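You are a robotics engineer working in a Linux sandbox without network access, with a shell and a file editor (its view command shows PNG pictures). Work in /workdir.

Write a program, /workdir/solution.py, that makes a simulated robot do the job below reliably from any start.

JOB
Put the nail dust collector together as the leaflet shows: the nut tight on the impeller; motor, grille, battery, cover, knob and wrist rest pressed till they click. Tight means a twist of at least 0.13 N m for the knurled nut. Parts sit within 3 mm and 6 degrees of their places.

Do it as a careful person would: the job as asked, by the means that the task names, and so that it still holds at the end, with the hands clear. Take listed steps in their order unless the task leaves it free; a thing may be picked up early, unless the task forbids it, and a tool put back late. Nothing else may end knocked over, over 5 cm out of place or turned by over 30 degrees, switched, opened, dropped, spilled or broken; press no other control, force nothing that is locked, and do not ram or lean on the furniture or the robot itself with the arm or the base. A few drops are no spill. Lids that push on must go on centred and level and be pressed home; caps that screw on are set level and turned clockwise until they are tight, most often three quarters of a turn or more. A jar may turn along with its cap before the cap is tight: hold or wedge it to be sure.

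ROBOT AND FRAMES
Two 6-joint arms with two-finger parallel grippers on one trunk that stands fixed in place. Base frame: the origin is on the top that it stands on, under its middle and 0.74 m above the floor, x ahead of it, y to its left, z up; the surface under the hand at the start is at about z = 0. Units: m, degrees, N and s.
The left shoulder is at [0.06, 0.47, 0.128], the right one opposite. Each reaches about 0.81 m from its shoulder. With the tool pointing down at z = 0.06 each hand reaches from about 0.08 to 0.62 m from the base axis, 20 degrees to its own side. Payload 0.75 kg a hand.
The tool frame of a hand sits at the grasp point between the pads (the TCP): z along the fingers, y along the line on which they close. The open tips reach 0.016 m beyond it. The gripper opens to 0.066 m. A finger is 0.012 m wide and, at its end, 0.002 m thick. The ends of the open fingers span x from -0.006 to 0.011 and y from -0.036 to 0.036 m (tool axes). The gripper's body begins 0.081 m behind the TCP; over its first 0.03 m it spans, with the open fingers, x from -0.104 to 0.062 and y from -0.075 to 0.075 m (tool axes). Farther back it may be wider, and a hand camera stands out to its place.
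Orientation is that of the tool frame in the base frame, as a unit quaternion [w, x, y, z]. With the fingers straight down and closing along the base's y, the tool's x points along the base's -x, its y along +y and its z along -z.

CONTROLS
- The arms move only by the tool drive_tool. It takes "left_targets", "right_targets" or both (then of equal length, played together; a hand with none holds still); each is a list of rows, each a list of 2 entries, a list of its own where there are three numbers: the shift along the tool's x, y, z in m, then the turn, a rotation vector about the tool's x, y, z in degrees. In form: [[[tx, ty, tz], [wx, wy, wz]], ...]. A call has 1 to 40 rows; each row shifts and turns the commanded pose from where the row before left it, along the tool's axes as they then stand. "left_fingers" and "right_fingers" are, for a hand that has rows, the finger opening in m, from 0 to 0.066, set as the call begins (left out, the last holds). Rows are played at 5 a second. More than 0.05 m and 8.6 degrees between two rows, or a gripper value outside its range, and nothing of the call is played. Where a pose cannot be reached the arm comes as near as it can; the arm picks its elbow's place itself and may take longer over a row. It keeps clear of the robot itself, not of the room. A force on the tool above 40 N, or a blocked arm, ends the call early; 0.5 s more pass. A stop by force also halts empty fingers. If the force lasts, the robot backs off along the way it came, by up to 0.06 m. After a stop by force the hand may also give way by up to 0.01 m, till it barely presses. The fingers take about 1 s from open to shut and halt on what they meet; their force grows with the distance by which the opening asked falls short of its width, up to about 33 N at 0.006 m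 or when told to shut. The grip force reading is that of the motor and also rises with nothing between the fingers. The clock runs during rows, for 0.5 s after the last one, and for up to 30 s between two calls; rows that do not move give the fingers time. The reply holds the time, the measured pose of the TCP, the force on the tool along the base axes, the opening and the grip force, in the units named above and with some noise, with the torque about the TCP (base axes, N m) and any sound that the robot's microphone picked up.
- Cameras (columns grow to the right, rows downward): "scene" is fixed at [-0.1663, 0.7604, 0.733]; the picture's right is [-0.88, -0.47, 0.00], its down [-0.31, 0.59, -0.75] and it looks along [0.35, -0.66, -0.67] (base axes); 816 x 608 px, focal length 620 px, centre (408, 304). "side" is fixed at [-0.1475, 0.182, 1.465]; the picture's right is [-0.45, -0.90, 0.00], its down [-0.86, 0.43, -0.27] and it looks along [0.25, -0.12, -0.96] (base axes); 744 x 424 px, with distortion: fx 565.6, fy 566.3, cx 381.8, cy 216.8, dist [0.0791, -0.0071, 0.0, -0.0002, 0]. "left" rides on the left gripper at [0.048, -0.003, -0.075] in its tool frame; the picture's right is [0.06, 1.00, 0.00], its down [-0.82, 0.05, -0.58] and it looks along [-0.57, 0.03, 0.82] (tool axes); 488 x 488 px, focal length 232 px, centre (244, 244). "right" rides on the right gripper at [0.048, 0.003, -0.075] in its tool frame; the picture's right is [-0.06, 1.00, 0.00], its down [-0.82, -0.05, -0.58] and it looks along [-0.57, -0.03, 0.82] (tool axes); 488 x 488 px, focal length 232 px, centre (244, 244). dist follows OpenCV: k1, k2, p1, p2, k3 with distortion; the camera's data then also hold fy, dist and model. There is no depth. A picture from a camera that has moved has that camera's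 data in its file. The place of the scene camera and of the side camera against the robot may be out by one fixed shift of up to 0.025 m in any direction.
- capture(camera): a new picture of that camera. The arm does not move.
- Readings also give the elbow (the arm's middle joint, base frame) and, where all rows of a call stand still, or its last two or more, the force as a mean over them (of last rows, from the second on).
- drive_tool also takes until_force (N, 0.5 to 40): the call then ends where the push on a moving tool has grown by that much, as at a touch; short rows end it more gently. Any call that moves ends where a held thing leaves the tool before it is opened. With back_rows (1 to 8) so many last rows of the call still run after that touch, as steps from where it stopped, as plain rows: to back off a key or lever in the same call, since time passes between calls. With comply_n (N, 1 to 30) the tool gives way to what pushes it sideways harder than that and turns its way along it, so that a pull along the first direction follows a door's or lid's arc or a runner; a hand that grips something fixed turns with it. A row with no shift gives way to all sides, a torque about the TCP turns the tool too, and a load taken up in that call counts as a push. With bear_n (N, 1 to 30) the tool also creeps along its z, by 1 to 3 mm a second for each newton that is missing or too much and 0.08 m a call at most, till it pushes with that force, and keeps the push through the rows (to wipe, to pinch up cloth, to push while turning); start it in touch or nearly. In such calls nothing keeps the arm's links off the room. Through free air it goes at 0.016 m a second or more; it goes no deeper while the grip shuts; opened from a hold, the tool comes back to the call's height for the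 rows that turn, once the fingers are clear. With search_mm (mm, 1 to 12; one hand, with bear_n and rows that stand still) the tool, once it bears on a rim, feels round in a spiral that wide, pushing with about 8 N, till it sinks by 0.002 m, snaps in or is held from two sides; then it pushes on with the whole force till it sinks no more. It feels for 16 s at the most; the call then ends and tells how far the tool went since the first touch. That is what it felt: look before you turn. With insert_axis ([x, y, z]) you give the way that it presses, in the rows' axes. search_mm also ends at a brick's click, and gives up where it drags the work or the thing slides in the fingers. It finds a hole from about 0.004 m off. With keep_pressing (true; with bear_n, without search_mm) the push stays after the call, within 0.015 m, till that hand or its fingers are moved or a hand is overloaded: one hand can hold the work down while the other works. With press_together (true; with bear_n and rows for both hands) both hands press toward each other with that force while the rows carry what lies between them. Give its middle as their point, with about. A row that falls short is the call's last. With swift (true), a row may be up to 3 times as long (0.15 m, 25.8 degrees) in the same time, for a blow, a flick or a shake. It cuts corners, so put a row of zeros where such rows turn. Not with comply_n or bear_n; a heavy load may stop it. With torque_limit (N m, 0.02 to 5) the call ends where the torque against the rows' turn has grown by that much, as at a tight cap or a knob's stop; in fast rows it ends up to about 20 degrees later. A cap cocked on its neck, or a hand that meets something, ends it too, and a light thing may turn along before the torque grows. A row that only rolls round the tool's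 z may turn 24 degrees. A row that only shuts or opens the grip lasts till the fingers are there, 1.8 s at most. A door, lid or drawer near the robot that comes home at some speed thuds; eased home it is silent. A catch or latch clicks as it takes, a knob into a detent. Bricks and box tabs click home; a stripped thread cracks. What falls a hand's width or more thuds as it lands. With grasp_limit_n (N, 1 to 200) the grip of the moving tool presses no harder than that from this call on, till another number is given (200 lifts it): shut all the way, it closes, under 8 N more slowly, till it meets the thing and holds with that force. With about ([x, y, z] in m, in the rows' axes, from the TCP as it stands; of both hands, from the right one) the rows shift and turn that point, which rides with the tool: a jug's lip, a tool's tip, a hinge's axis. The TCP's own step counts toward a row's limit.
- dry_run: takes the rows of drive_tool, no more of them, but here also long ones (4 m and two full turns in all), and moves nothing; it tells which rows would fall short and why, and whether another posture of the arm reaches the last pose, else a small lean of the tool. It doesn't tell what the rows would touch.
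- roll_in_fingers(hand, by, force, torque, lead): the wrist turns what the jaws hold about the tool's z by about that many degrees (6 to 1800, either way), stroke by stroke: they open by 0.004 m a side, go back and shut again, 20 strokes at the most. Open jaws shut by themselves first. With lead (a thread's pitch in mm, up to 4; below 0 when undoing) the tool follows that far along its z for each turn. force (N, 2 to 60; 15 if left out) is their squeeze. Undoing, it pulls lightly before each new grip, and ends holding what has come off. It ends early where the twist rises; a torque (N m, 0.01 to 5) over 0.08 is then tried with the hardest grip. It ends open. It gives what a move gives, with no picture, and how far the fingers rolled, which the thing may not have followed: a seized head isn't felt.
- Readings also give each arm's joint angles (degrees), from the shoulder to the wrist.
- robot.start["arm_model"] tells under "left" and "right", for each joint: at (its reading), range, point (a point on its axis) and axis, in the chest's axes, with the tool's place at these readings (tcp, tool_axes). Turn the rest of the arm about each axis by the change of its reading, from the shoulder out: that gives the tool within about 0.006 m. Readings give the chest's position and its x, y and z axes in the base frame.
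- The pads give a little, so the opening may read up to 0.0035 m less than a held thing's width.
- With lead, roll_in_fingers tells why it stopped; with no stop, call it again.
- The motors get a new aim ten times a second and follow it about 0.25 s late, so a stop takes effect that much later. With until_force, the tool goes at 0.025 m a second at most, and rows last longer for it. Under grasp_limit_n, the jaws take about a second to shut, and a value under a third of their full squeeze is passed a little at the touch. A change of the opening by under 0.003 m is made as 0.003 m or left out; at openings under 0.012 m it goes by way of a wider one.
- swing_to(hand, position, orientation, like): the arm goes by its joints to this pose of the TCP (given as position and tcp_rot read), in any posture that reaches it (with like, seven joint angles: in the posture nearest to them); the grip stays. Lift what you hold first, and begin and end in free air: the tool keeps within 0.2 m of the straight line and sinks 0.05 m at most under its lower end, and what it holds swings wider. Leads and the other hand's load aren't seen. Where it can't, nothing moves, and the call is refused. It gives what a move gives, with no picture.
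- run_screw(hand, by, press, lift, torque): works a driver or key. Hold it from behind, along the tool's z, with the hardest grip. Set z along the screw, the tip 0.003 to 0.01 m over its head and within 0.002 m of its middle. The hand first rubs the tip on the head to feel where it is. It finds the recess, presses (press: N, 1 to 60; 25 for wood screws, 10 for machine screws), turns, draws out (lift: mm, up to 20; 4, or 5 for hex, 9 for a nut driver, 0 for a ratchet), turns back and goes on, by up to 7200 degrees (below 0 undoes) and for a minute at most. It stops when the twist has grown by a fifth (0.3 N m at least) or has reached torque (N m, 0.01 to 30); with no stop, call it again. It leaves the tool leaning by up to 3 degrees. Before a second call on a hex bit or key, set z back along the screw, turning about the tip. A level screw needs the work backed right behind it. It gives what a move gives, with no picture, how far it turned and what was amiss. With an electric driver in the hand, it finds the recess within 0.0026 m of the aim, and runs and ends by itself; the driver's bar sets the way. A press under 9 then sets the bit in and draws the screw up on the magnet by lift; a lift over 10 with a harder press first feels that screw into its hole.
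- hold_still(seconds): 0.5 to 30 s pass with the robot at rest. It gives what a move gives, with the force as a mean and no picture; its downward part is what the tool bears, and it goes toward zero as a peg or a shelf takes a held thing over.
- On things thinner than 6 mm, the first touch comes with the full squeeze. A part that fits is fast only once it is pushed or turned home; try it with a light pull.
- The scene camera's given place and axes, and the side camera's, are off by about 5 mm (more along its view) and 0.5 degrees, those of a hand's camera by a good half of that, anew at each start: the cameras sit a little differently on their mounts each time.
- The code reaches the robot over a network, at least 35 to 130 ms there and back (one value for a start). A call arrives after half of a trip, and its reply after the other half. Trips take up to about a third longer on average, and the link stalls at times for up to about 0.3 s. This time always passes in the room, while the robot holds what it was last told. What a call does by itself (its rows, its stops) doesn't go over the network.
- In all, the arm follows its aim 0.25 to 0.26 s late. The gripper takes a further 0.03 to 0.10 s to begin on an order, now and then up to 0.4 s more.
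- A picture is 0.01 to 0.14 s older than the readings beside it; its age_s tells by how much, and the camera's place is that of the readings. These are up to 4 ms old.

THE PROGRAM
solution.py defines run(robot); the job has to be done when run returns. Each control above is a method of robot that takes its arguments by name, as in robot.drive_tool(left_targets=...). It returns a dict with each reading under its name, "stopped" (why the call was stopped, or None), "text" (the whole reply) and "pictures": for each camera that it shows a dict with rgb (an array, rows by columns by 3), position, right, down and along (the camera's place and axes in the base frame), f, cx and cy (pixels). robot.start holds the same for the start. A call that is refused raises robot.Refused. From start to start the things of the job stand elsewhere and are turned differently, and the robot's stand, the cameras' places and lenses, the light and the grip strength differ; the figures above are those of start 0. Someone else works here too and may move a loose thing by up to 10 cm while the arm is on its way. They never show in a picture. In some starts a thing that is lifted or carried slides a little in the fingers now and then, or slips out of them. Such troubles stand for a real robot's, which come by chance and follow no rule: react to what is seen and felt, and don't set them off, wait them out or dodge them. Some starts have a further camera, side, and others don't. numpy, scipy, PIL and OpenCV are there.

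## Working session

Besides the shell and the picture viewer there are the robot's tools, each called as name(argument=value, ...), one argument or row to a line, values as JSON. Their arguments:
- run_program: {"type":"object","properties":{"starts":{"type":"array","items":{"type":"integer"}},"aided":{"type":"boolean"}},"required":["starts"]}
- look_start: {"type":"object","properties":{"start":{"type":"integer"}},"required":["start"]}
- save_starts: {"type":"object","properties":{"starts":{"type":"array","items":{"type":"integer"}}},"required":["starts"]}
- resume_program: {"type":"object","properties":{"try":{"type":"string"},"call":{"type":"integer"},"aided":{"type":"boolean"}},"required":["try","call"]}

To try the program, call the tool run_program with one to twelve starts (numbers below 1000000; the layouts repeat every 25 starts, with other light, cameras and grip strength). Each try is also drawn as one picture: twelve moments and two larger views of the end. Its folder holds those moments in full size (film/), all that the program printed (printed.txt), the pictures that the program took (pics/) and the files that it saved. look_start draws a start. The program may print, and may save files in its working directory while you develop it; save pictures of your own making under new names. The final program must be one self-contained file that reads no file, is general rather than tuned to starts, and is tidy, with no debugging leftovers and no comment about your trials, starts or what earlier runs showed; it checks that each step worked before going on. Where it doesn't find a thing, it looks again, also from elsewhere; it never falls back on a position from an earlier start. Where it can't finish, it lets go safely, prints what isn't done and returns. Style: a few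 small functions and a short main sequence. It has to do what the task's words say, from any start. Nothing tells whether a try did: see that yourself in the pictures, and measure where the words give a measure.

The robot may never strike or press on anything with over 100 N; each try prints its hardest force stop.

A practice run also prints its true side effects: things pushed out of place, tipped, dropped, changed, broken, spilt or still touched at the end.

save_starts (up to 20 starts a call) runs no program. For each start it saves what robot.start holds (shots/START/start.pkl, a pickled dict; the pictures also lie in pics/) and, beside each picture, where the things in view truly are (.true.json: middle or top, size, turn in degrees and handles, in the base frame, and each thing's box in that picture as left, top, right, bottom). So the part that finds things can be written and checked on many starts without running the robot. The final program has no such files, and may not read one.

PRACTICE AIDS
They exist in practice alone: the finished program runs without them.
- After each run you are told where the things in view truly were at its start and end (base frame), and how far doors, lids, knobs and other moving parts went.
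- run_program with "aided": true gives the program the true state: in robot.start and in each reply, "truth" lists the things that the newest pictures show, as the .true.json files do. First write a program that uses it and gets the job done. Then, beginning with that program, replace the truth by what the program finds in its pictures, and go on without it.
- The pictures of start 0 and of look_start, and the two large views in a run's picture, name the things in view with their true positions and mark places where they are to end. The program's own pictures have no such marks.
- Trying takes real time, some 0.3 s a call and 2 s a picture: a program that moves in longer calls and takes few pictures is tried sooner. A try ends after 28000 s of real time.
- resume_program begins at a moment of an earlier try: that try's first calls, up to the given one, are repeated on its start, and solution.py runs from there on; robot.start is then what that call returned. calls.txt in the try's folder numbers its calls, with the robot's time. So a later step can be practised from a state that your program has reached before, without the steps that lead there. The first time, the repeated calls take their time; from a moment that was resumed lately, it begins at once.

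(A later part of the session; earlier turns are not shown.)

```bash
cd /workdir; ls; ls src dev runs; wc -l src/*.py dev/x6.py dev/hook.py; cat src/a_geo.py src/b_parts.py
```

```text
dev
pics
runs
shots
solution.py
src
start0
dev:
Ts.pkl
Ts2.pkl
Ts3.pkl
W005.pkl
an1.py
ba.py
base0.py
base1.py
cal007.pkl
f1.py
f2.py
geo.py
h1.py
h2.py
h3.py
h4.py
hook.py
k1.py
k2.py
k3.py
k4.py
k5.py
kin.pkl
lay.py
leaf.py
lg.py
m.png
m0.png
m14.png
m2.png
mk.sh
mont.py
off.py
p1.py
p2.py
plot.py
resume.txt
rs.sh
sh.py
st.py
t1.py
t10.py
t11.py
t12.py
t13.py
t14.py
t15.py
t16.py
t17.py
t2.py
t3.py
t4.py
t5.py
t6.py
t7.py
t8.py
t9.py
v1.py
x1.py
x2.py
x3.py
x4.py
x5.py
x6.py

runs:
003_start0
004_start0
005_start0
006_start11
006_start13
006_start2
007_start0
007_start1
007_start14
007_start17
007_start20
007_start21
007_start23
007_start3
007_start4
007_start7
008_start4
009_start0
010_start0
010_start2
011_start0
012_start0
013_start0

src:
a_geo.py
b_parts.py
c_arm.py
d_see.py
e_find.py
f_bench.py
g_plan.py
h_work.py
  135 src/a_geo.py
  118 src/b_parts.py
  196 src/c_arm.py
  166 src/d_see.py
  104 src/e_find.py
  172 src/f_bench.py
  121 src/g_plan.py
  113 src/h_work.py
   72 dev/x6.py
   38 dev/hook.py
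 1235 total
"""Puts the nail dust collector together with two arms and their hand cameras.

Lengths are in mm, poses are 4x4 matrices in the base frame, joint angles are in radians.
"""
import itertools
from collections import namedtuple
from dataclasses import dataclass, field

import cv2
import numpy as np
from numpy.linalg import inv, norm
from scipy.optimize import least_squares
from scipy.spatial.transform import Rotation

X, Y, Z = np.eye(3)
DEG = np.pi / 180
DOWN = np.diag([-1.0, 1.0, -1.0, 1.0])


# ---------------------------------------------------------------- geometry

def pose(position=(0, 0, 0), rotation=np.eye(3)):
    matrix = np.eye(4)
    matrix[:3, :3], matrix[:3, 3] = rotation, position
    return matrix


def twist(vector):
    """The pose made of a shift and a rotation vector."""
    return pose(vector[:3], cv2.Rodrigues(np.array(vector[3:], float))[0])


def untwist(matrix):
    return np.r_[matrix[:3, 3], Rotation.from_matrix(matrix[:3, :3]).as_rotvec()]


def turn(axis, degrees):
    return twist(np.r_[0, 0, 0, axis * degrees * DEG])


def at(x=0.0, y=0.0, z=0.0, yaw=0.0):
    return pose((x, y, z)) @ turn(Z, yaw)


def apply(matrix, points):
    return points @ matrix[:3, :3].T + matrix[:3, 3]


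def heading(vector):
    return np.arctan2(vector[1], vector[0]) / DEG


def gap(start, goal):
    """The shift and the turn from one pose to another, along the base axes."""
    return np.r_[goal[:3, 3] - start[:3, 3], untwist(goal @ inv(start))[3:]]


def spread(shift, degrees):
    """Six standard deviations from those of the shift and of the turn."""
    return np.r_[np.ones(3) * shift, np.ones(3) * degrees * DEG]


def box(a, b, z0, z1, r=0.0, x=0.0, y=0.0):
    """An upright prism with the half sides a and b and the corner radius r."""
    return x, y, a, b, r, z0, z1


def disc(r, z0, z1, x=0.0, y=0.0):
    return box(r, r, z0, z1, r, x, y)


def side_distance(prism, points):
    x, y, a, b, r = prism[:5]
    u, v = np.abs(points[..., 0] - x) - a + r, np.abs(points[..., 1] - y) - b + r
    return np.hypot(np.maximum(u, 0), np.maximum(v, 0)) + np.minimum(np.maximum(u, v), 0) - r


def distance(prism, points):
    height = np.maximum(prism[5] - points[..., 2], points[..., 2] - prism[6])
    return np.maximum(side_distance(prism, points), height)


def line(start, end, count):
    """Edge samples along a line: rows of a point and a direction."""
    start, end = np.array(start, float), np.array(end, float)
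    points = start + np.outer((np.arange(count) + 0.5) / count, end - start)
    return np.c_[points, np.tile((end - start) / norm(end - start), (count, 1))]


def rim(prism, z, step):
    """Edge samples round a prism at the height z."""
    x, y, a, b, r = prism[:5]
    corners = np.array([(a - r, b - r, 0), (r - a, b - r, 0), (r - a, r - b, 0), (a - r, r - b, 0)]) + (x, y, z)
    samples = []
    for k, (corner, following) in enumerate(zip(corners, np.roll(corners, -1, 0))):
        count = round(r * np.pi / 2 / step)
        angle = (k + (np.arange(count) + 0.5) / max(count, 1)) * np.pi / 2
        out = np.c_[np.cos(angle), np.sin(angle), 0 * angle]
        samples.append(np.c_[corner + r * out, np.cross(Z, out)])
        out = r * turn(Z, 90 * k + 90)[:3, 0]
        if norm(following - corner) > 1:
            samples.append(line(corner + out, following + out, max(1, int(norm(following - corner) / step))))
    return np.vstack(samples)


def moved(matrix, samples):
    return np.c_[apply(matrix, samples[:, :3]), samples[:, 3:] @ matrix[:3, :3].T]


class Shape:
    """Prisms less hollows, with the edges and the round walls that show in a picture.

    Blanks are the parts of it that have another colour.
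    """

    def __init__(self, solids, edges, hollows=(), walls=(), blanks=()):
        self.solids, self.edges, self.hollows, self.walls, self.blanks = solids, np.vstack(edges), hollows, walls, blanks
        self.radius = max(np.hypot(abs(x) + a - r, abs(y) + b - r) + r for x, y, a, b, r, _, _ in solids)

    def distance(self, points):
        result = np.min([distance(solid, points) for solid in self.solids], 0)
        for hollow in self.hollows:
            result = np.maximum(result, -distance(hollow, points))
        return result

    def outline(self, eye):
        """The edges and, as seen from the eye, the flanks of the round walls."""
        samples = [self.edges]
        for x, y, r, _, _, z0, z1 in self.walls:
            towards = eye[:2] - (x, y)
            half = np.arccos(min(1, r / norm(towards))) / DEG
            for angle in heading(towards) + np.array([half, -half]):
                foot = (x, y, 0) + r * turn(Z, angle)[:3, 0]
                samples.append(line(foot + z0 * Z, foot + z1 * Z, max(2, int((z1 - z0) / 2.5))))
        return np.vstack(samples)


# ---------------------------------------------------------------- the kit

WELL, BAY, SHAFT, PEGS = (-20.15, 30.0), (-2.1, -71.2), (-69.0, -71.0), (72.0, 0.0)


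def housing_shape():
    body, bay = box(95, 105, 3, 69, 7.5), box(35.7, 19.7, 40, 99, 0, *BAY)
    recess, tray = box(67.2, 67.2, 61, 99, 0, *WELL), box(63.2, 63.2, 45.6, 99, 0, *WELL)
    well, seat = disc(57.8, 11, 99, *WELL), box(16.7, 16.7, 5, 99, 0, *WELL)
    pins = [disc(3, 69, 80, *SHAFT), disc(4, 69, 81, PEGS[0], -60), disc(4, 69, 81, PEGS[0], 60)]
    edges = [rim(body, 69, 7), rim(body, 3, 14), rim(recess, 69, 9), rim(bay, 69, 7),
             rim(well, 45.6, 10), rim(well, 11, 10), rim(seat, 11, 6)]
    edges += [rim(box(3, 3, 0, 0, 0, WELL[0], WELL[1] + y), 5, 6) for y in (-8, 8)]
    return Shape([body, *pins], edges, [recess, tray, well, seat, bay])


def leaflet_shape(lean=153):
    steps = [box(95 - k * lean / 16, 210, 0, 33 * k + 33, 0, 95 + k * lean / 16, 0) for k in range(8)]
    corners = [(0, -210, 0), (0, 210, 0), (lean, 210, 265), (lean, -210, 265)]
    return Shape(steps, [line(corners[k - 1], corners[k], 25) for k in range(4)])


def motor_shape(a=16, t=6, r=14.5, h=18, s=2.2):
    plate, can, shaft = box(a, a, 0, t), disc(r, t, h), disc(s, h, 40)
    corners = [line((x, y, 0), (x, y, t), 2) for x in (a, -a) for y in (a, -a)]
    return Shape([plate, can, shaft], [rim(plate, 0, 3), rim(plate, t, 3), rim(can, h, 3), rim(shaft, 40, 3), *corners],
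                 walls=[can, shaft])


def impeller_shape(r=52, t=2, hub=11.7, hole=3.15):
    plate, boss = disc(r, 0, t), disc(hub, t, 12)
    return Shape([plate, boss], [rim(plate, t, 5), rim(boss, 12, 2.5), rim(disc(hole, 0, 12), 12, 1.5)])


def nut_shape(top=11.6, r=12, hole=3.25):
    return Shape([disc(top, 0, 9)], [rim(disc(top, 0, 9), 9, 2), rim(disc(hole, 0, 9), 9, 1.5), rim(disc(r, 0, 9), 0, 3)])


def filter_shape(a=62.5, t=13, inner=57.35, bar=3.95, r=8.6):
    frame, knob = box(a, a, 0, t), disc(r, t, 26)
    panes = [box((inner - bar) / 2, inner, -1, t + 0.1, 0, side * (inner + bar) / 2) for side in (1, -1)]
    return Shape([frame, knob], [rim(frame, t, 5), rim(frame, 0, 9), rim(knob, 26, 2.5), *(rim(p, t, 7) for p in panes)],
                 blanks=panes)


def grille_shape(a=66.5, t=5, inner=59.7, r=16.45):
    frame, knob = box(a, a, 0, t), disc(r, t, 17)
    return Shape([frame, knob], [rim(frame, t, 5), rim(frame, 0, 9), rim(box(inner, inner, 0, t), t, 7), rim(knob, 17, 3)])


def block_shape(a, b, h, r):
    body = box(a, b, 0, h, r)
    return Shape([body], [rim(body, h, 3), rim(body, 0, 4)])


def knob_shape(top=11.1, r=11.8, h=14.8):
    return Shape([disc(top, 0, h)], [rim(disc(top, 0, h), h, 2), rim(disc(r, 0, h), 0, 3)], walls=[disc(r, 1, h - 3)])


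def rest_shape():
    body = box(90, 19, 7, 19, 7)
    return Shape([box(90, 19, 0, 26, 7)], [rim(body, 13, 4)])


@dataclass
class Lie:
    """One way in which a thing can lie on the table."""
    levels: tuple  # two heights between which its plan stays the same
    period: float  # the turn after which it looks the same, 0 if it is round
    pose: np.ndarray = field(default_factory=at)


@dataclass
class Thing:
    """Something on the table, with all that is needed to find it, hold it and fit it."""
    name: str
    shape: Shape
    colour: tuple  # ranges of red over green, blue over green and brightness, in logs against the table
    lies: list
    width: float = 0.0  # between the fingers
    grip: float = 0.0  # height of the fingertips over its foot
    seat: np.ndarray = None  # its pose in the housing
    entry: float = 0.0  # how far over its seat it meets its guide
    round: bool = True  # the fingers may take it from any side
    place: np.ndarray = None  # its pose as last seen


ANY = (-9, 9)
WHITE, METAL = ((0.11, 0.36), (-0.03, 0.2), (-0.9, 9)), ((0.09, 0.36), (-0.01, 0.3), ANY)
GREY, MINT = ((0.06, 0.36), (0.04, 0.3), (-9, 0.1)), ((-0.1, 0.12), (-0.05, 0.16), (0.1, 9))
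ORANGE, BRASS = ((0.6, 9), (-9, -0.2), ANY), ((0.1, 0.62), (-9, -0.1), ANY)
BLUE, GREEN, PINK = ((-9, 0.05), (0.22, 9), ANY), ((-9, -0.11), (-9, 0.05), ANY), ((0.38, 9), (-0.05, 0.45), ANY)


def kit():
    on_its_side = Lie((15, 15), 360, at(-12, 0, 16.4) @ turn(Y, 94.4))
    return [
        Thing("housing", housing_shape(), WHITE, [Lie((5, 67), 360)]),
        Thing("leaflet", leaflet_shape(), WHITE, [Lie((0, 1), 360)]),
        Thing("motor", motor_shape(), METAL, [on_its_side, Lie((2, 8), 90)], 29, 9, at(*WELL, 6), 5),
        Thing("impeller", impeller_shape(), ORANGE, [Lie((0, 3), 0)], 23.4, 4.5, at(*WELL, 25), 21),
        Thing("nut", nut_shape(), BRASS, [Lie((2, 8), 0)], 24, 2, at(*WELL, 37), 9),
        Thing("filter", filter_shape(), BLUE, [Lie((12, 12), 180)], 17.2, 16, at(*WELL, 45.6), 15.5),
        Thing("grille", grille_shape(), GREY, [Lie((2, 5), 90)], 32.9, 8, at(*WELL, 61), 8),
        Thing("battery", block_shape(35, 19, 42, 1), GREEN, [Lie((4, 40), 180)], 38, 32.5, at(*BAY, 40), 29, False),
        Thing("cover", block_shape(38.5, 22.5, 16, 3), MINT, [Lie((15, 15), 180)], 45, 4, at(*BAY, 69), 13, False),
        Thing("knob", knob_shape(), METAL, [Lie((3, 14), 0)], 24, 4, at(*SHAFT, 69), 11),
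        Thing("rest", rest_shape(), PINK, [Lie((6, 20), 180)], 38, 6, at(*PEGS, 69, 90), 12, False),
    ]


def fixture_shape():
    """The robot's own post and the feet of its arms."""
    pole = [disc(22, z, z + 25, -0.33 * (z - 88)) for z in range(100, 500, 25)]
    feet = [box(150, 102, 0, 25, 60, 10, y) for y in (470, -470)] + [disc(70, 0, 150, 60, y) for y in (470, -470)]
    return Shape([disc(50, 0, 60), disc(33, 0, 105), *pole, *feet], [np.zeros((0, 6))])
```

```bash
cd /workdir; cat src/c_arm.py src/d_see.py
```

```text
# ---------------------------------------------------------------- arms

JOINTS = [0, 1, 3, 4, 5, 6]
BAND = np.array([0.28, 0.45, 0.3, 0.15, 0.18, 0.15]) * DEG
RUN_UP = np.array([0.9, -1.8, -1.6, 1.4, 1.4, 1.4]) * DEG
STILL = [[0, 0, 0], [0, 0, 0]]
OPEN = 66.0


def camera_pose(picture):
    axes = Rotation.from_matrix(np.c_[picture["right"], picture["down"], picture["along"]])
    return pose(np.array(picture["position"]) * 1000, axes.as_matrix())


class Arm:
    """One arm. A joint truly stands at its reading plus an offset, and trails its aim by
    a bias and by the dead band of its friction; both are allowed for in every move."""

    def __init__(self, robot, side):
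        self.robot, self.side = robot, side
        model, chest = robot.start["arm_model"][side], np.array(robot.start["chest position"])
        self.q0 = np.radians(model["at"])[JOINTS]
        self.limits = np.radians(model["range"])[JOINTS]
        self.pivots = (np.array(model["point"])[JOINTS] + chest) * 1000
        self.axes = np.array([axis / norm(axis) for axis in np.array(model["axis"])[JOINTS]])
        rotation = Rotation.from_matrix(np.transpose(model["tool_axes"])).as_matrix()
        self.tool0 = pose((model["tcp"] + chest) * 1000, rotation)
        self.mount = inv(self.tool0) @ camera_pose(robot.start["pictures"][side])
        self.offset, self.bias = np.zeros(6), np.zeros(6)
        self.hue = self.load = self.grip = None
        self.read(robot.start)
        self.aim = self.q.copy()

    @property
    def tool(self):
        return self.forward(self.q + self.offset)

    def chain(self, q):
        """The tool's pose at these joint angles, and its Jacobian."""
        link, axes, pivots = np.eye(4), [], []
        for axis, pivot, angle in zip(self.axes, self.pivots, q - self.q0):
            axes.append(link[:3, :3] @ axis)
            pivots.append(apply(link, pivot))
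            rotation = cv2.Rodrigues(axis * angle)[0]
            link = link @ pose(pivot - rotation @ pivot, rotation)
        tool = link @ self.tool0
        return tool, np.c_[np.cross(axes, tool[:3, 3] - np.array(pivots)), axes].T

    def forward(self, q):
        return self.chain(q)[0]

    def inverse(self, goal, q):
        """The joint angles near q that put the tool at the goal, or None."""
        for _ in range(30):
            tool, jacobian = self.chain(q)
            error = gap(tool, goal)
            if np.abs(error / spread(0.003, 0.001)).max() < 1:
                return q
            step = np.linalg.solve(jacobian.T @ jacobian + 1e-5 * np.eye(6), jacobian.T @ error)
            q = q + step * min(1, 0.5 / np.abs(step).max())
        return None

    def bearing(self, point):
        return heading(point[:2] - self.pivots[0, :2])

    def posture(self, goal):
        """Joint readings that reach the goal well within the arm's limits, or None."""
        wrist = apply(goal, -200 * Z)
        if not 170 < norm(wrist - self.pivots[1]) < 598:
            return None
        q = np.radians([0.0, 0, 80, 0, 90, 0])
        q[0] = (self.bearing(wrist) - self.bearing(self.forward(q)[:3, 3])) * DEG * self.axes[0, 2]
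        tool, jacobian = self.chain(q)
        q[5] = gap(tool, goal)[3:] @ jacobian[3:, 5]
        q = self.inverse(goal, q)
        if q is None:
            return None
        q = (q - self.offset + np.pi) % (2 * np.pi) - np.pi
        inside = (q > self.limits[:, 0] + 4 * DEG).all() and (q < self.limits[:, 1] - 4 * DEG).all()
        return q if inside and abs(q[3]) < 100 * DEG and q[4] > 12 * DEG else None

    def read(self, reply):
        w, x, y, z = reply[self.side + "_tcp_rot"]
        tool = pose(np.array(reply[self.side + "_position"]) * 1000, Rotation.from_quat([x, y, z, w]).as_matrix())
        angles = np.radians(reply[self.side + "_joint angles"])[JOINTS]
        q = self.inverse(tool, angles)
        self.q = angles if q is None else q
        self.opening = reply[self.side + "_width"] * 1000
        self.force = np.array(reply[self.side + "_ft_force"])
        self.reply = reply

    def drive(self, rows, opening=None, **options):
        """Plays rows; tells whether they ran to their end."""
        options[self.side + "_targets"] = rows
        if opening is not None:
            options[self.side + "_fingers"] = float(np.clip(opening, 0, OPEN)) / 1000
        self.read(self.robot.drive_tool(**options))
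        whole = not self.reply["stopped"] and "out of reach" not in self.reply["text"]
        if not whole:
            self.aim = self.q.copy()
        return whole

    def play(self, aims, rest=1, **options):
        """Leads the commanded pose through these joint aims."""
        poses = [self.forward(aim) for aim in [self.aim, *aims]]
        steps = [untwist(inv(a) @ b) for a, b in zip(poses, poses[1:])]
        rows = [[(step[:3] / 1000).tolist(), (step[3:] / DEG).tolist()] for step in steps] + [STILL] * rest
        self.aim = aims[-1]
        return all(self.drive(rows[k:k + 40], **options) for k in range(0, len(rows), 40))

    def follow(self, path, learn=1.0, **options):
        """Takes the joints through these readings and learns so much of their bias from it."""
        aims, aim, last, way = [], self.q + self.bias, self.q, np.zeros(6)
        for q in path:
            moving = np.abs(q - last) > 0.01 * DEG
            way = np.where(moving, np.sign(q - last), way)
            aim = np.where(moving, q + self.bias + way * BAND, aim)
            last = np.where(moving, q, last)
            aims.append(aim)
        swept = np.ptp([self.q, *path], axis=0) > 2.5 * BAND
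        whole = self.play(aims, **options)
        if whole:
            miss = path[-1] - self.q
            bias = self.bias + learn * miss * (swept | (np.abs(miss) > 2 * BAND))
            self.bias = np.clip(bias, -1.2 * DEG, 1.2 * DEG)
            self.aim = self.aim + self.bias - bias
        return whole

    def ramp(self, start, end, stride=32):
        """Joint readings from start to end, one a row, eased in and out."""
        poses = [self.forward(q) for q in np.linspace(start, end, 9)]
        steps = np.array([gap(a, b) for a, b in zip(poses, poses[1:])])
        rows = 8 * max(norm(steps[:, :3], axis=1).max() / stride, norm(steps[:, 3:], axis=1).max() / DEG / 7)
        speed = np.r_[0.3, 0.7, np.ones(int(rows)), 0.6, 0.3, 0.1] if rows > 1 else np.array([0.7, 0.3])
        return [start + share * (end - start) for share in np.cumsum(speed) / speed.sum()]

    def straight(self, goal, stride=12, **options):
        """Moves the tool along a straight line."""
        start, q, path = self.tool, self.q + self.offset, []
        step = gap(start, goal)
        rows = int(max(norm(step[:3]) / stride, norm(step[3:]) / DEG / 4))
        speed = np.r_[0.5, np.ones(rows), 0.6, 0.35, 0.2, 0.1]
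        for share in np.cumsum(speed) / speed.sum():
            rotation = (twist(share * step) @ start)[:3, :3]
            q = self.inverse(pose(start[:3, 3] + share * step[:3], rotation), q)
            if q is None:
                return False
            path.append(q - self.offset)
        return self.follow(path, **options)

    def levers(self, grip):
        """The Jacobian of the frame at grip in the tool."""
        tool, jacobian = self.chain(self.q + self.offset)
        jacobian[:3] += np.cross(jacobian[3:].T, tool[:3, :3] @ grip[:3, 3]).T
        return jacobian

    def settle(self, goal, near, grip=np.eye(4), over=0.0, tries=12):
        """Brings the frame at grip so high over the goal that the shoulder alone would lower it there."""
        for _ in range(tries):
            jacobian = self.levers(grip)
            swing = jacobian[:, 1] / jacobian[2, 1]
            error = gap(self.tool @ grip, goal) + over * swing
            rest = error - error[2] * swing
            if norm(error[:3]) > 12 or norm(error[3:]) > 4 * DEG:
                self.straight(at(z=over) @ goal @ inv(grip))
            elif norm(rest[:2]) > 2 + near or abs(error[2]) > 1.5 + near or norm(rest[3:5]) > (0.6 + near / 2) * DEG:
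                self.nudge(np.linalg.solve(jacobian, error))
            elif norm(rest[:2]) > near or abs(rest[5]) > 0.7 * near * DEG:
                step = np.linalg.solve(jacobian[[0, 1, 5], 3:], rest[[0, 1, 5]])
                self.shake(np.r_[0, 0, 0, step * (np.abs(step) > 0.17 * near * DEG)])
            else:
                return True
        return False

    def shake(self, step):
        """A finer step still: the joints swing to and fro and come to rest in the middle of their dead band."""
        goal, moving = self.q + step, step != 0
        self.play([goal + self.bias + swing * DEG * moving for swing in (1.3, -1.1, 0.9, -0.7, 0.5, -0.3, 0)])
        self.bias = self.bias + 0.4 * moving * (goal - self.q)

    def dip(self, depth):
        """Lowers the tool by the shoulder alone, so that no other joint slips."""
        step = np.eye(6)[1] * depth / -self.levers(np.eye(4))[2, 1]
        self.follow([self.q + share * step for share in (0.3, 0.6, 0.85, 1)], 0)

    def nudge(self, step):
        """A step so small that the joints would stick: they take a run-up from above."""
        self.follow([self.q + step + share * RUN_UP * (step != 0) for share in (1, 0.75, 0.5, 0.3, 0.15, 0.05, 0)], 0.6)

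    def fingers(self, opening, **options):
        self.drive([STILL] * 6, opening, **options)

    def look(self):
        return View(self, self.robot.capture(camera=self.side)["pictures"][self.side])


# ---------------------------------------------------------------- seeing

FINGER = np.array([(16.9, 21.9, -28.5), (8.75, 0.07, 15.5), (-1.6, 0, 15.5), (-26.3, 6.9, -52.5)])
STEPS = np.r_[1:10, 10:40:2, 40:140:3]


def sample(image, pixels, blend=cv2.INTER_LINEAR):
    pixels = np.asarray(pixels, np.float32)
    return cv2.remap(image, pixels[..., 0], pixels[..., 1], blend)


class View:
    """A picture of a hand camera with the posture that it was taken in."""

    def __init__(self, arm, picture):
        self.arm, self.q, self.opening = arm, arm.q.copy(), arm.opening
        self.focal, self.centre = picture["f"], np.array([picture["cx"], picture["cy"]]) - 0.5
        self.rgb = picture["rgb"].astype(np.float32)
        self.soft = cv2.GaussianBlur(self.rgb, (0, 0), 0.7)
        self.light = cv2.GaussianBlur((self.rgb / 255) ** 2.2, (0, 0), 0.7)
        red, green, blue = cv2.split(np.log(self.soft + 6))
        self.tint = np.dstack([red - green, blue - green, green])
        rows, columns = np.indices(red.shape)
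        rays = np.dstack([columns - self.centre[0], rows - self.centre[1], 0 * red + self.focal])
        self.rays = np.float32(rays / norm(rays, axis=2, keepdims=True))
        self.free = self.mask()

    @property
    def tool(self):
        return self.arm.forward(self.q + self.arm.offset)

    @property
    def camera(self):
        return self.tool @ self.arm.mount

    def project(self, points):
        """Pixels of points that are given in the camera's frame."""
        return points[..., :2] / np.maximum(points[..., 2:], 1) * self.focal + self.centre

    def mask(self):
        """1 where the picture is clear of its border and of the fingers."""
        free = np.zeros(self.rgb.shape[:2], np.uint8)
        free[3:-12, 3:-3] = 1
        for side in (1, -1):
            corners = (FINGER + Y * self.opening / 2) * (1, side, 1)
            back, top, tip, inner = self.project(apply(inv(self.arm.mount), corners))
            knee = top + (back - top) * min(1, (15 + self.opening ** 2 / 60) / (back - top)[1])
            foot = tip + 2 * (inner - tip)
            corners = np.int32([knee, top, tip, foot, foot + (side * 600, 0), knee + (side * 600, 0)])
            cv2.fillPoly(free, [corners], 0)
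            cv2.polylines(free, [corners], True, 0, 7)
        return free.astype(np.float32)

    def normals(self, samples):
        pixels = self.project(samples[:, :3])
        along = self.project(samples[:, :3] + 0.1 * samples[:, 3:]) - pixels
        along /= norm(along, axis=1, keepdims=True) + 1e-9
        return pixels, along[:, ::-1] * (1, -1)

    def profile(self, image, pixels, normals, steps, blend=cv2.INTER_LINEAR):
        """The change of colour across edges, at these steps along their normals."""
        spots = pixels[:, None] + normals[:, None] * steps[..., None]
        along = normals[:, None, ::-1] * (-1.5, 1.5)
        values = sum(sample(image, spots + k * along, blend) for k in (-1, 0, 1)) / 3
        return values[:, 2:] - values[:, :-2]

    def edges(self, samples, reach, faint):
        """For edge samples in the camera's frame: the edges found, their normals and weights."""
        pixels, normals = self.normals(samples)
        steps = np.arange(-reach - 1, reach + 1.1, 0.5)
        change = norm(self.profile(self.soft, pixels, normals, steps[None]), axis=2) / np.sqrt(3)
        peaks = change[:, 1:-1] * (change[:, 1:-1] >= np.maximum(np.maximum(change[:, 2:], change[:, :-2]), faint))
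        best = (np.sqrt(peaks) * np.exp(-1.4 * (steps[2:-2] / reach) ** 2)).argmax(1)
        strength, offset = peaks[np.arange(len(peaks)), best], steps[2:-2][best]
        for _ in range(2):
            slope = self.profile(self.light, pixels, normals, offset[:, None] + np.arange(-2, 3), cv2.INTER_CUBIC)
            a, b, c = (slope * slope[:, 1:2]).sum(2).T
            offset = offset + np.clip(0.5 * (a - c) / np.minimum(a - 2 * b + c, -1e-9), -0.7, 0.7)
        return pixels + normals * offset[:, None], normals, np.minimum(strength, 12) / 12

    def grain(self, blur):
        """A map of the direction of the edges, as the cosine and sine of twice its angle."""
        u, v = (cv2.Sobel(self.soft, cv2.CV_32F, *order, scale=1 / 8) for order in ((1, 0), (0, 1)))
        uu, vv, uv = (u * u).mean(2), (v * v).mean(2), (u * v).mean(2)
        weight = self.free / np.sqrt((uu + vv + 4) * (uu + vv + 60))
        return cv2.GaussianBlur(np.dstack([(uu - vv) * weight, 2 * uv * weight]), (0, 0), blur)

    def visible(self, shape, place, others=()):
        """The edge samples of a shape that neither it, the others nor the fingers hide."""
        camera = self.camera
        samples = shape.outline(apply(inv(place), camera[:3, 3]))
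        samples = samples[sample(self.free, self.project(apply(inv(camera) @ place, samples[None, :, :3])))[0] > 0.9]
        if not len(samples):
            return samples
        points = apply(place, samples[:, :3])
        rays = camera[:3, 3] - points
        trail = points[:, None] + (rays / norm(rays, axis=1, keepdims=True))[:, None] * STEPS[:, None]
        seen = shape.distance(apply(inv(place), trail)).min(1) > -0.1
        for other, other_place in others:
            if other.distance(apply(inv(other_place), trail[::8, ::4])).min() < 30:
                seen &= other.distance(apply(inv(other_place), trail[:, 3:])).min(1) > 1.2
        return samples[seen]


def refine(view, samples, frame, slack, x, reaches, faint=2.0):
    """Draws edge samples, given in a frame, onto the picture's edges by a twist x of that frame.

    Gives the twist and the share of the samples that came to lie on an edge.
    """
    to_camera = inv(view.camera) @ frame
    for reach in reaches:
        found, normals, weight = view.edges(moved(to_camera @ twist(x), samples), reach, faint)
        noise = 0.3 + 0.15 * reach ** 1.3
        for _ in range(4):
            local = apply(twist(x), samples[:, :3])
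            points = apply(to_camera, local)
            miss = ((view.project(points) - found) * normals).sum(1)
            depth = np.maximum(points[:, 2:], 1)
            pull = np.c_[normals, -(normals * points[:, :2]).sum(1) / depth[:, 0]] * view.focal / depth
            pull = pull @ to_camera[:3, :3]
            jacobian = np.c_[pull, np.cross(local - x[:3], pull)]
            weighted = jacobian.T * weight / (noise ** 2 + (2 * miss) ** 2)
            x = x - np.linalg.solve(weighted @ jacobian + np.diag(slack ** -2), weighted @ miss + x / slack ** 2)
    return x, np.mean(np.sqrt(weight) * np.exp(-(miss / 0.9) ** 2))


def guesses(view, samples, frame, slack, count):
    """The few distinct twists within the slack that put most samples on edges."""
    to_camera = inv(view.camera) @ frame
    twists = np.random.default_rng(0).uniform(-2, 2, (2000, 6)) * slack
    turned = Rotation.from_rotvec(twists[:, 3:]).as_matrix() @ samples[:, :3].T
    pixels = view.project(apply(to_camera, turned.transpose(0, 2, 1) + twists[:, None, :3]))
    u, v = view.normals(moved(to_camera, samples))[1].T
    score = (sample(view.grain(1.5), pixels) * np.c_[u * u - v * v, 2 * u * v]).sum((1, 2))
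    for _ in range(count):
        best = score.argmax()
        yield twists[best]
        score[norm(pixels - pixels[best], axis=2).mean(1) < 3] = -np.inf


def fit(view, shape, frame, slack, body=np.eye(4), others=(), enough=0.25):
    """Fits a shape that lies near frame @ body; the slack is along the frame's axes.

    Gives its pose and how well it matches, from 0 to 1; less if not enough of its edges show.
    """
    samples = moved(body, view.visible(shape, frame @ body, others))
    if len(samples) < 12:
        return frame @ body, 0.0
    starts = [np.zeros(6), *guesses(view, samples, frame, slack, 4)]
    x = max((refine(view, samples, frame, slack, x, (6, 4, 3, 2)) for x in starts), key=lambda r: r[1])[0]
    samples = moved(body, view.visible(shape, frame @ twist(x) @ body, others))
    if len(samples) < 12:
        return frame @ body, 0.0
    x, match = refine(view, samples, frame, slack, x, (3, 2, 2))
    return frame @ twist(x) @ body, match * min(1, len(samples) / len(shape.edges) / enough)


def fit_mount(view):
    """Finds where the camera truly sits on the hand, from the open fingers in its picture."""
    half = np.vstack([line(*FINGER[:2], 20)[5:-1], line(*FINGER[1:3], 7)[2:-2], line(*FINGER[2:], 20)[1:-4]])
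    half[:, 1] += view.opening / 2
    samples = moved(inv(view.arm.mount), np.r_[half, half * (1, -1, 1, 1, -1, 1)])
    x, match = refine(view, samples, view.camera, spread(3, 0.3), np.zeros(6), (22, 16, 10, 6, 4, 3, 2), faint=6)
    return view.arm.mount @ inv(twist(x)), match
```

```bash
cd /workdir; cat src/e_find.py src/f_bench.py
```

```text
# ---------------------------------------------------------------- finding

CELL = 2.0
TABLE = ((260, 0), (440, 680))
Found = namedtuple("Found", "place match sure")


def trust(view):
    """How much each pixel tells about the table: most when it is near and straight below."""
    camera = np.float32(view.camera)
    steep = np.maximum(-cv2.transform(view.rays, camera[2:3, :3]) - 0.4, 0)
    return view.free * (steep * 300 / camera[2, 3]) ** 2


def from_above(view, image, z, area):
    """The image laid onto a level plane; rows run along x and columns along y."""
    (x, y), (a, b) = area
    to_camera = inv(view.camera) @ at(x - a, y - b, z)
    lens = np.c_[np.eye(3)[:, :2] * view.focal, (*view.centre, 1)]
    warp = lens @ (to_camera[:3, [1, 0, 3]] * (CELL, CELL, 1))
    return cv2.warpPerspective(image, warp, (int(2 * b / CELL), int(2 * a / CELL)),
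                               flags=cv2.WARP_INVERSE_MAP | cv2.INTER_LINEAR)


def table_hue(views):
    """The table's colour in these pictures of one camera: the commonest there."""
    hues = np.vstack([view.tint[trust(view) > 0.05][::7, :2] for view in views])
    hue = np.percentile(hues, 35, axis=0)
    for _ in range(10):
        hue = hues[norm(hues - hue, axis=1) < 0.06].mean(0)
    return hue


def likeness(view, colour):
    """From 0 to 1, how well each pixel fits the colour."""
    some = view.tint[::4, ::4][view.free[::4, ::4] > 0]
    table = norm(some[:, :2] - view.arm.hue, axis=1) < 0.06
    zero = (*view.arm.hue, np.median(some[table if table.sum() > 20 else ..., 2]))
    result = 1
    for channel, origin, (low, high), blur in zip(cv2.split(view.tint), zero, colour, (0.08, 0.08, 0.8)):
        channel = channel - np.float32(origin)
        result = result * np.clip(0.5 + np.minimum(channel - low, high - channel) / blur, 0, 1)
    return result


def stencils(thing, lie, yaw):
    """The thing's plan and a ring round it, each with a sum of 1."""
    half = int(thing.shape.radius / CELL) + 12
    steps = np.arange(-half, half + 1) * CELL
    points = np.dstack(np.meshgrid(steps, steps, np.mean(lie.levels), indexing="ij"))
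    points = apply(inv(at(yaw=yaw) @ lie.pose), points)
    outer = np.min([distance(solid, points) for solid in thing.shape.solids], 0)
    plan = np.all([outer < 0] + [distance(blank, points) > 0 for blank in thing.shape.blanks], 0)
    ring = (outer > 1.5) & (outer < 10)
    return np.float32(plan / plan.sum()), np.float32(ring / ring.sum())


def candidates(views, thing, lie, area, others):
    """Places in the area where the thing's colour fills its plan, the best first, with their scores."""
    seen = weight = 0
    for view in views:
        image = np.dstack([likeness(view, thing.colour), trust(view)])
        low, high = (from_above(view, image, z, area) for z in lie.levels)
        like, trusted = cv2.split(np.minimum(low, high))
        seen, weight = seen + like * trusted, weight + trusted
    maps = np.dstack([seen, weight]) / (weight[..., None] + 0.01)
    yaws = np.arange(0, max(lie.period, 1), 10)
    score = []
    for yaw in yaws:
        plan, ring = (cv2.filter2D(maps, -1, stencil, borderType=cv2.BORDER_CONSTANT)
                      for stencil in stencils(thing, lie, yaw))
        score.append(plan[..., 0] / (plan[..., 1] * 0.7 + 0.3) - (ring[..., 0] + 0.02) / (ring[..., 1] + 0.02))
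    score = np.array(score)
    points = np.dstack([*np.indices(weight.shape), 0 * weight]) * CELL + np.r_[np.subtract(*area), 4]
    for shape, place in others:
        score[:, shape.distance(apply(inv(place), points)) < 6] = 0
    while score.max() > 0.12:
        k, *cell = np.unravel_index(score.argmax(), score.shape)
        spot = points[*cell]
        yield at(*spot[:2], 0, yaws[k]), score[k, *cell]
        alike = np.abs((yaws - yaws[k] + lie.period / 2) % max(lie.period, 1) - lie.period / 2) < 35
        score[alike[:, None, None] & (norm(points - spot, axis=2) < 10 + thing.shape.radius / 2)] = 0


def best_view(views, shape, place, others):
    """The view that shows most of the shape from near and from above."""
    def worth(view):
        ray = view.camera[:3, 3] - place[:3, 3]
        return len(view.visible(shape, place, others)) * (ray[2] / norm(ray)) ** 2 / norm(ray)
    return max(sorted(views, key=lambda view: norm(view.camera[:2, 3] - place[:2, 3]))[:10], key=worth)


def locate(views, thing, area, others, slack=spread((4, 4, 2), (0.5, 0.5, 5))):
    """Finds the thing by its colour and then by its edges."""
    best = Found(None, 0.0, 0.0)
    for lie in thing.lies:
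        for frame, score in itertools.islice(candidates(views, thing, lie, area, others), 6):
            if score * 0.8 > best.sure:
                view = best_view(views, thing.shape, frame @ lie.pose, others)
                place, match = fit(view, thing.shape, frame, slack, lie.pose, others)
                best = max(best, Found(place, match, score * match ** 2), key=lambda found: found.sure)
    return best


# ---------------------------------------------------------------- the bench

FIXTURES = fixture_shape(), np.eye(4)
CARRY = 105
PARK = (0, 260, 290, 10)
SURVEY = [PARK, (45, 260, 290, 10), (90, 260, 290, 10), (95, 330, 280, -18), (62, 350, 280, -16), (25, 350, 280, -12)]
GAZES = [(260, 0, 25), (220, 60, 0), (180, 0, 0), (220, -60, 10), (200, -10, 35)]
BY_SIZE = "leaflet filter impeller grille rest battery nut cover knob motor".split()


class Failure(Exception):
    """A step that did not work."""


def hand_points(opening):
    """Balls that fill the hand, in the tool's frame: rows of a centre and a radius."""
    finger = [(0, 1, 14.5, 1), (7.5, 1, 14.5, 1), (-3, 4, -5, 5), (7, 4, -5, 5), (-10, 11, -28, 10), (7, 11, -28, 10),
              (-17, 16, -52, 12), (13, 16, -52, 12), (-3, 14, -68, 14)]
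    half = [(x, y + opening / 2, z, r) for x, y, z, r in finger] + [(-3, 59, -89, 19), (-3, 30, -89, 19), (-92, 12, -115, 20)]
    stem = [(48, 0, -90, 14), (-60, 0, -130, 18), (-8, 0, -115, 34), (0, 0, -155, 38), (0, 0, -200, 38)]
    return np.vstack([half, np.multiply(half, (1, -1, 1, 1)), stem])


def level(place):
    return at(*place[:2, 3], 0, heading(place[:, 0]))


class Bench:
    """The arms and what is known about the things on the table."""

    def __init__(self, robot):
        self.arms = [Arm(robot, side) for side in ("left", "right")]
        self.things = {thing.name: thing for thing in kit()}
        self.housing = self.things["housing"]
        self.fitted = {}

    def obstacles(self, *left_out):
        """Shapes and poses of the fixtures and of all known things but these."""
        for name, seat in self.fitted.items():
            self.things[name].place = self.housing.place @ seat
        return [FIXTURES] + [(thing.shape, thing.place) for thing in self.things.values()
                             if thing.place is not None and thing.name not in left_out]

    def clearance(self, tools, balls, *left_out):
        """For each pose of the tool and each of these balls on it, how far it keeps from the obstacles."""
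        points = np.array([apply(tool, balls[:, :3]) for tool in tools])
        gaps = [shape.distance(apply(inv(place), points)) for shape, place in self.obstacles(*left_out)]
        return np.min(gaps, 0) - balls[:, 3]

    # ---- moving

    def station(self, arm, bearing, radius, height, tilt):
        inward = -np.sign(arm.pivots[0, 1])
        return arm.posture(at(*arm.pivots[0, :2], 0, inward * bearing) @ at(radius, 0, height) @ turn(Y, tilt) @ DOWN)

    def park(self, arm):
        q = self.station(arm, *PARK)
        if np.abs(q - arm.q).max() > 3 * DEG:
            self.travel(arm, q)

    def travel(self, arm, q, opening=None):
        """Goes to a posture by the first route that keeps clear, or else by the clearest."""
        def raised(q):
            higher = arm.posture(at(z=50) @ arm.forward(q + arm.offset))
            return q if higher is None else higher

        def drawn_in(q):
            return np.r_[q[0], self.station(arm, 0, 330, 230, 0)[1:5], q[5]]

        def room(path):
            tools = [arm.forward(q + arm.offset) for q in path]
            floor = [(apply(tool, balls[:, :3])[:, 2] - balls[:, 3]).min() for tool in tools]
            gaps = np.minimum(self.clearance(tools, balls, arm.load and arm.load.name).min(1), floor)
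            return min(0, gaps.min() - min(22, gaps[0] - 2, gaps[-1] - 2))

        balls = hand_points(max(arm.opening, opening or 0))
        if arm.load:
            corners = apply(arm.grip, arm.load.shape.edges[::4, :3])
            balls = np.r_[balls, np.c_[corners, np.ones(len(corners))]]
        start, end = (arm.q, raised(arm.q)), (raised(q), q)
        routes = [(arm.q, q), (*start, *end), (arm.q, drawn_in(arm.q), drawn_in(q), q),
                  (*start, drawn_in(arm.q), drawn_in(q), *end)]
        paths = [[step for leg in zip(route, route[1:]) for step in arm.ramp(*leg)] for route in routes]
        if not arm.follow(max(paths, key=room), opening=opening):
            raise Failure(f"the {arm.side} arm was stopped on its way")

    def gaze(self, arm, point, far, spin=0, lean=0):
        """A picture of the point from about this far, or None if the arm can't get there."""
        for lean in range(lean, 60, 5):
            tool = at(*point, arm.bearing(point)) @ turn(Y, -lean) @ turn(Z, spin) @ DOWN
            tool = tool @ at(0.186 * far - 48, 0, 75 - 0.983 * far)
            q = arm.posture(tool)
            if q is not None and tool[2, 3] > 130 and self.clearance([tool], hand_points(OPEN)).min() > 30:
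                self.travel(arm, q, None if arm.load else OPEN)
                return arm.look()
        return None

    # ---- looking

    def scan(self, arm, shift=0):
        """Pictures of the arm's half of the table; with a shift, from other places."""
        views = []
        for other in self.arms:
            self.park(other)
        for bearing, radius, height, tilt in SURVEY:
            self.travel(arm, self.station(arm, bearing - 9 * shift, radius - 15 * shift, height, tilt), OPEN)
            views.append(arm.look())
        return views

    def calibrate(self, sightings):
        """Finds the joints' offsets that make all sightings of the housing agree."""
        start = level(sightings[0][0].camera @ sightings[0][1])

        def errors(x):
            self.housing.place = start @ at(x[0], x[1], 0, x[2])
            for arm, offset in zip(self.arms, x[3:].reshape(2, 6)):
                arm.offset = offset * DEG
            misses = [untwist(inv(self.housing.place) @ view.camera @ seen) for view, seen in sightings]
            return np.r_[(misses / spread(0.6, 0.2)).ravel(), x[3:] / np.tile([1.2, 0.6, 0.6, 3, 3, 3], 2)]

        errors(least_squares(errors, np.zeros(15), loss="soft_l1").x)

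    def sight(self, view):
        """The housing's pose in the frame of a camera whose own pose is still rough, or None."""
        arm, area = view.arm, (self.housing.place[:2, 3], (180, 180))
        known = arm.offset
        for roll, pitch in sorted(itertools.product((0, 3.5, -3.5), repeat=2), key=norm):
            arm.offset = known + np.radians([0, 0, 0, roll, pitch, 0])
            for frame, _ in itertools.islice(candidates([view], self.housing, self.housing.lies[0], area, ()), 4):
                place, match = fit(view, self.housing.shape, frame @ at(z=50), spread(4, (1.5, 1.5, 3)), at(z=-50))
                if match > 0.5:
                    place, match = fit(view, self.housing.shape, place @ at(z=50), spread(2, 1.5), at(z=-50))
                if match > 0.7:
                    return inv(view.camera) @ place
        arm.offset = known
        return None

    def get_bearings(self):
        """Looks over the table, learns the arms' errors on the housing and finds the parts."""
        views, sightings = [], []
        for arm in self.arms:
            self.park(arm)
        for arm in self.arms:
            scan = self.scan(arm)
            arm.mount = np.median([fit_mount(view)[0] for view in scan], 0)
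            arm.hue = table_hue(scan)
            views += scan
            self.park(arm)
        self.housing.place = next(candidates(views, self.housing, self.housing.lies[0], TABLE, [FIXTURES]))[0]
        for arm in self.arms:
            inward = -np.sign(arm.pivots[0, 1])
            for far, spin, lean in GAZES:
                view = self.gaze(arm, self.housing.place[:3, 3] + 69 * Z, far, spin * inward, lean)
                seen = view and self.sight(view)
                if seen is not None:
                    sightings.append((view, seen))
                    self.calibrate(sightings)
                    views.append(view)
            self.park(arm)
        self.take_stock(views)

    def take_stock(self, views):
        """Finds all loose things anew."""
        loose = [self.things[name] for name in BY_SIZE if name not in self.fitted]
        for thing in loose:
            thing.place = None
        for thing in loose:
            area = ((500, 0), (250, 400)) if thing.name == "leaflet" else TABLE
            found = locate(views, thing, area, self.obstacles())
            thing.place = found.place if found.sure > 0.08 else None
```

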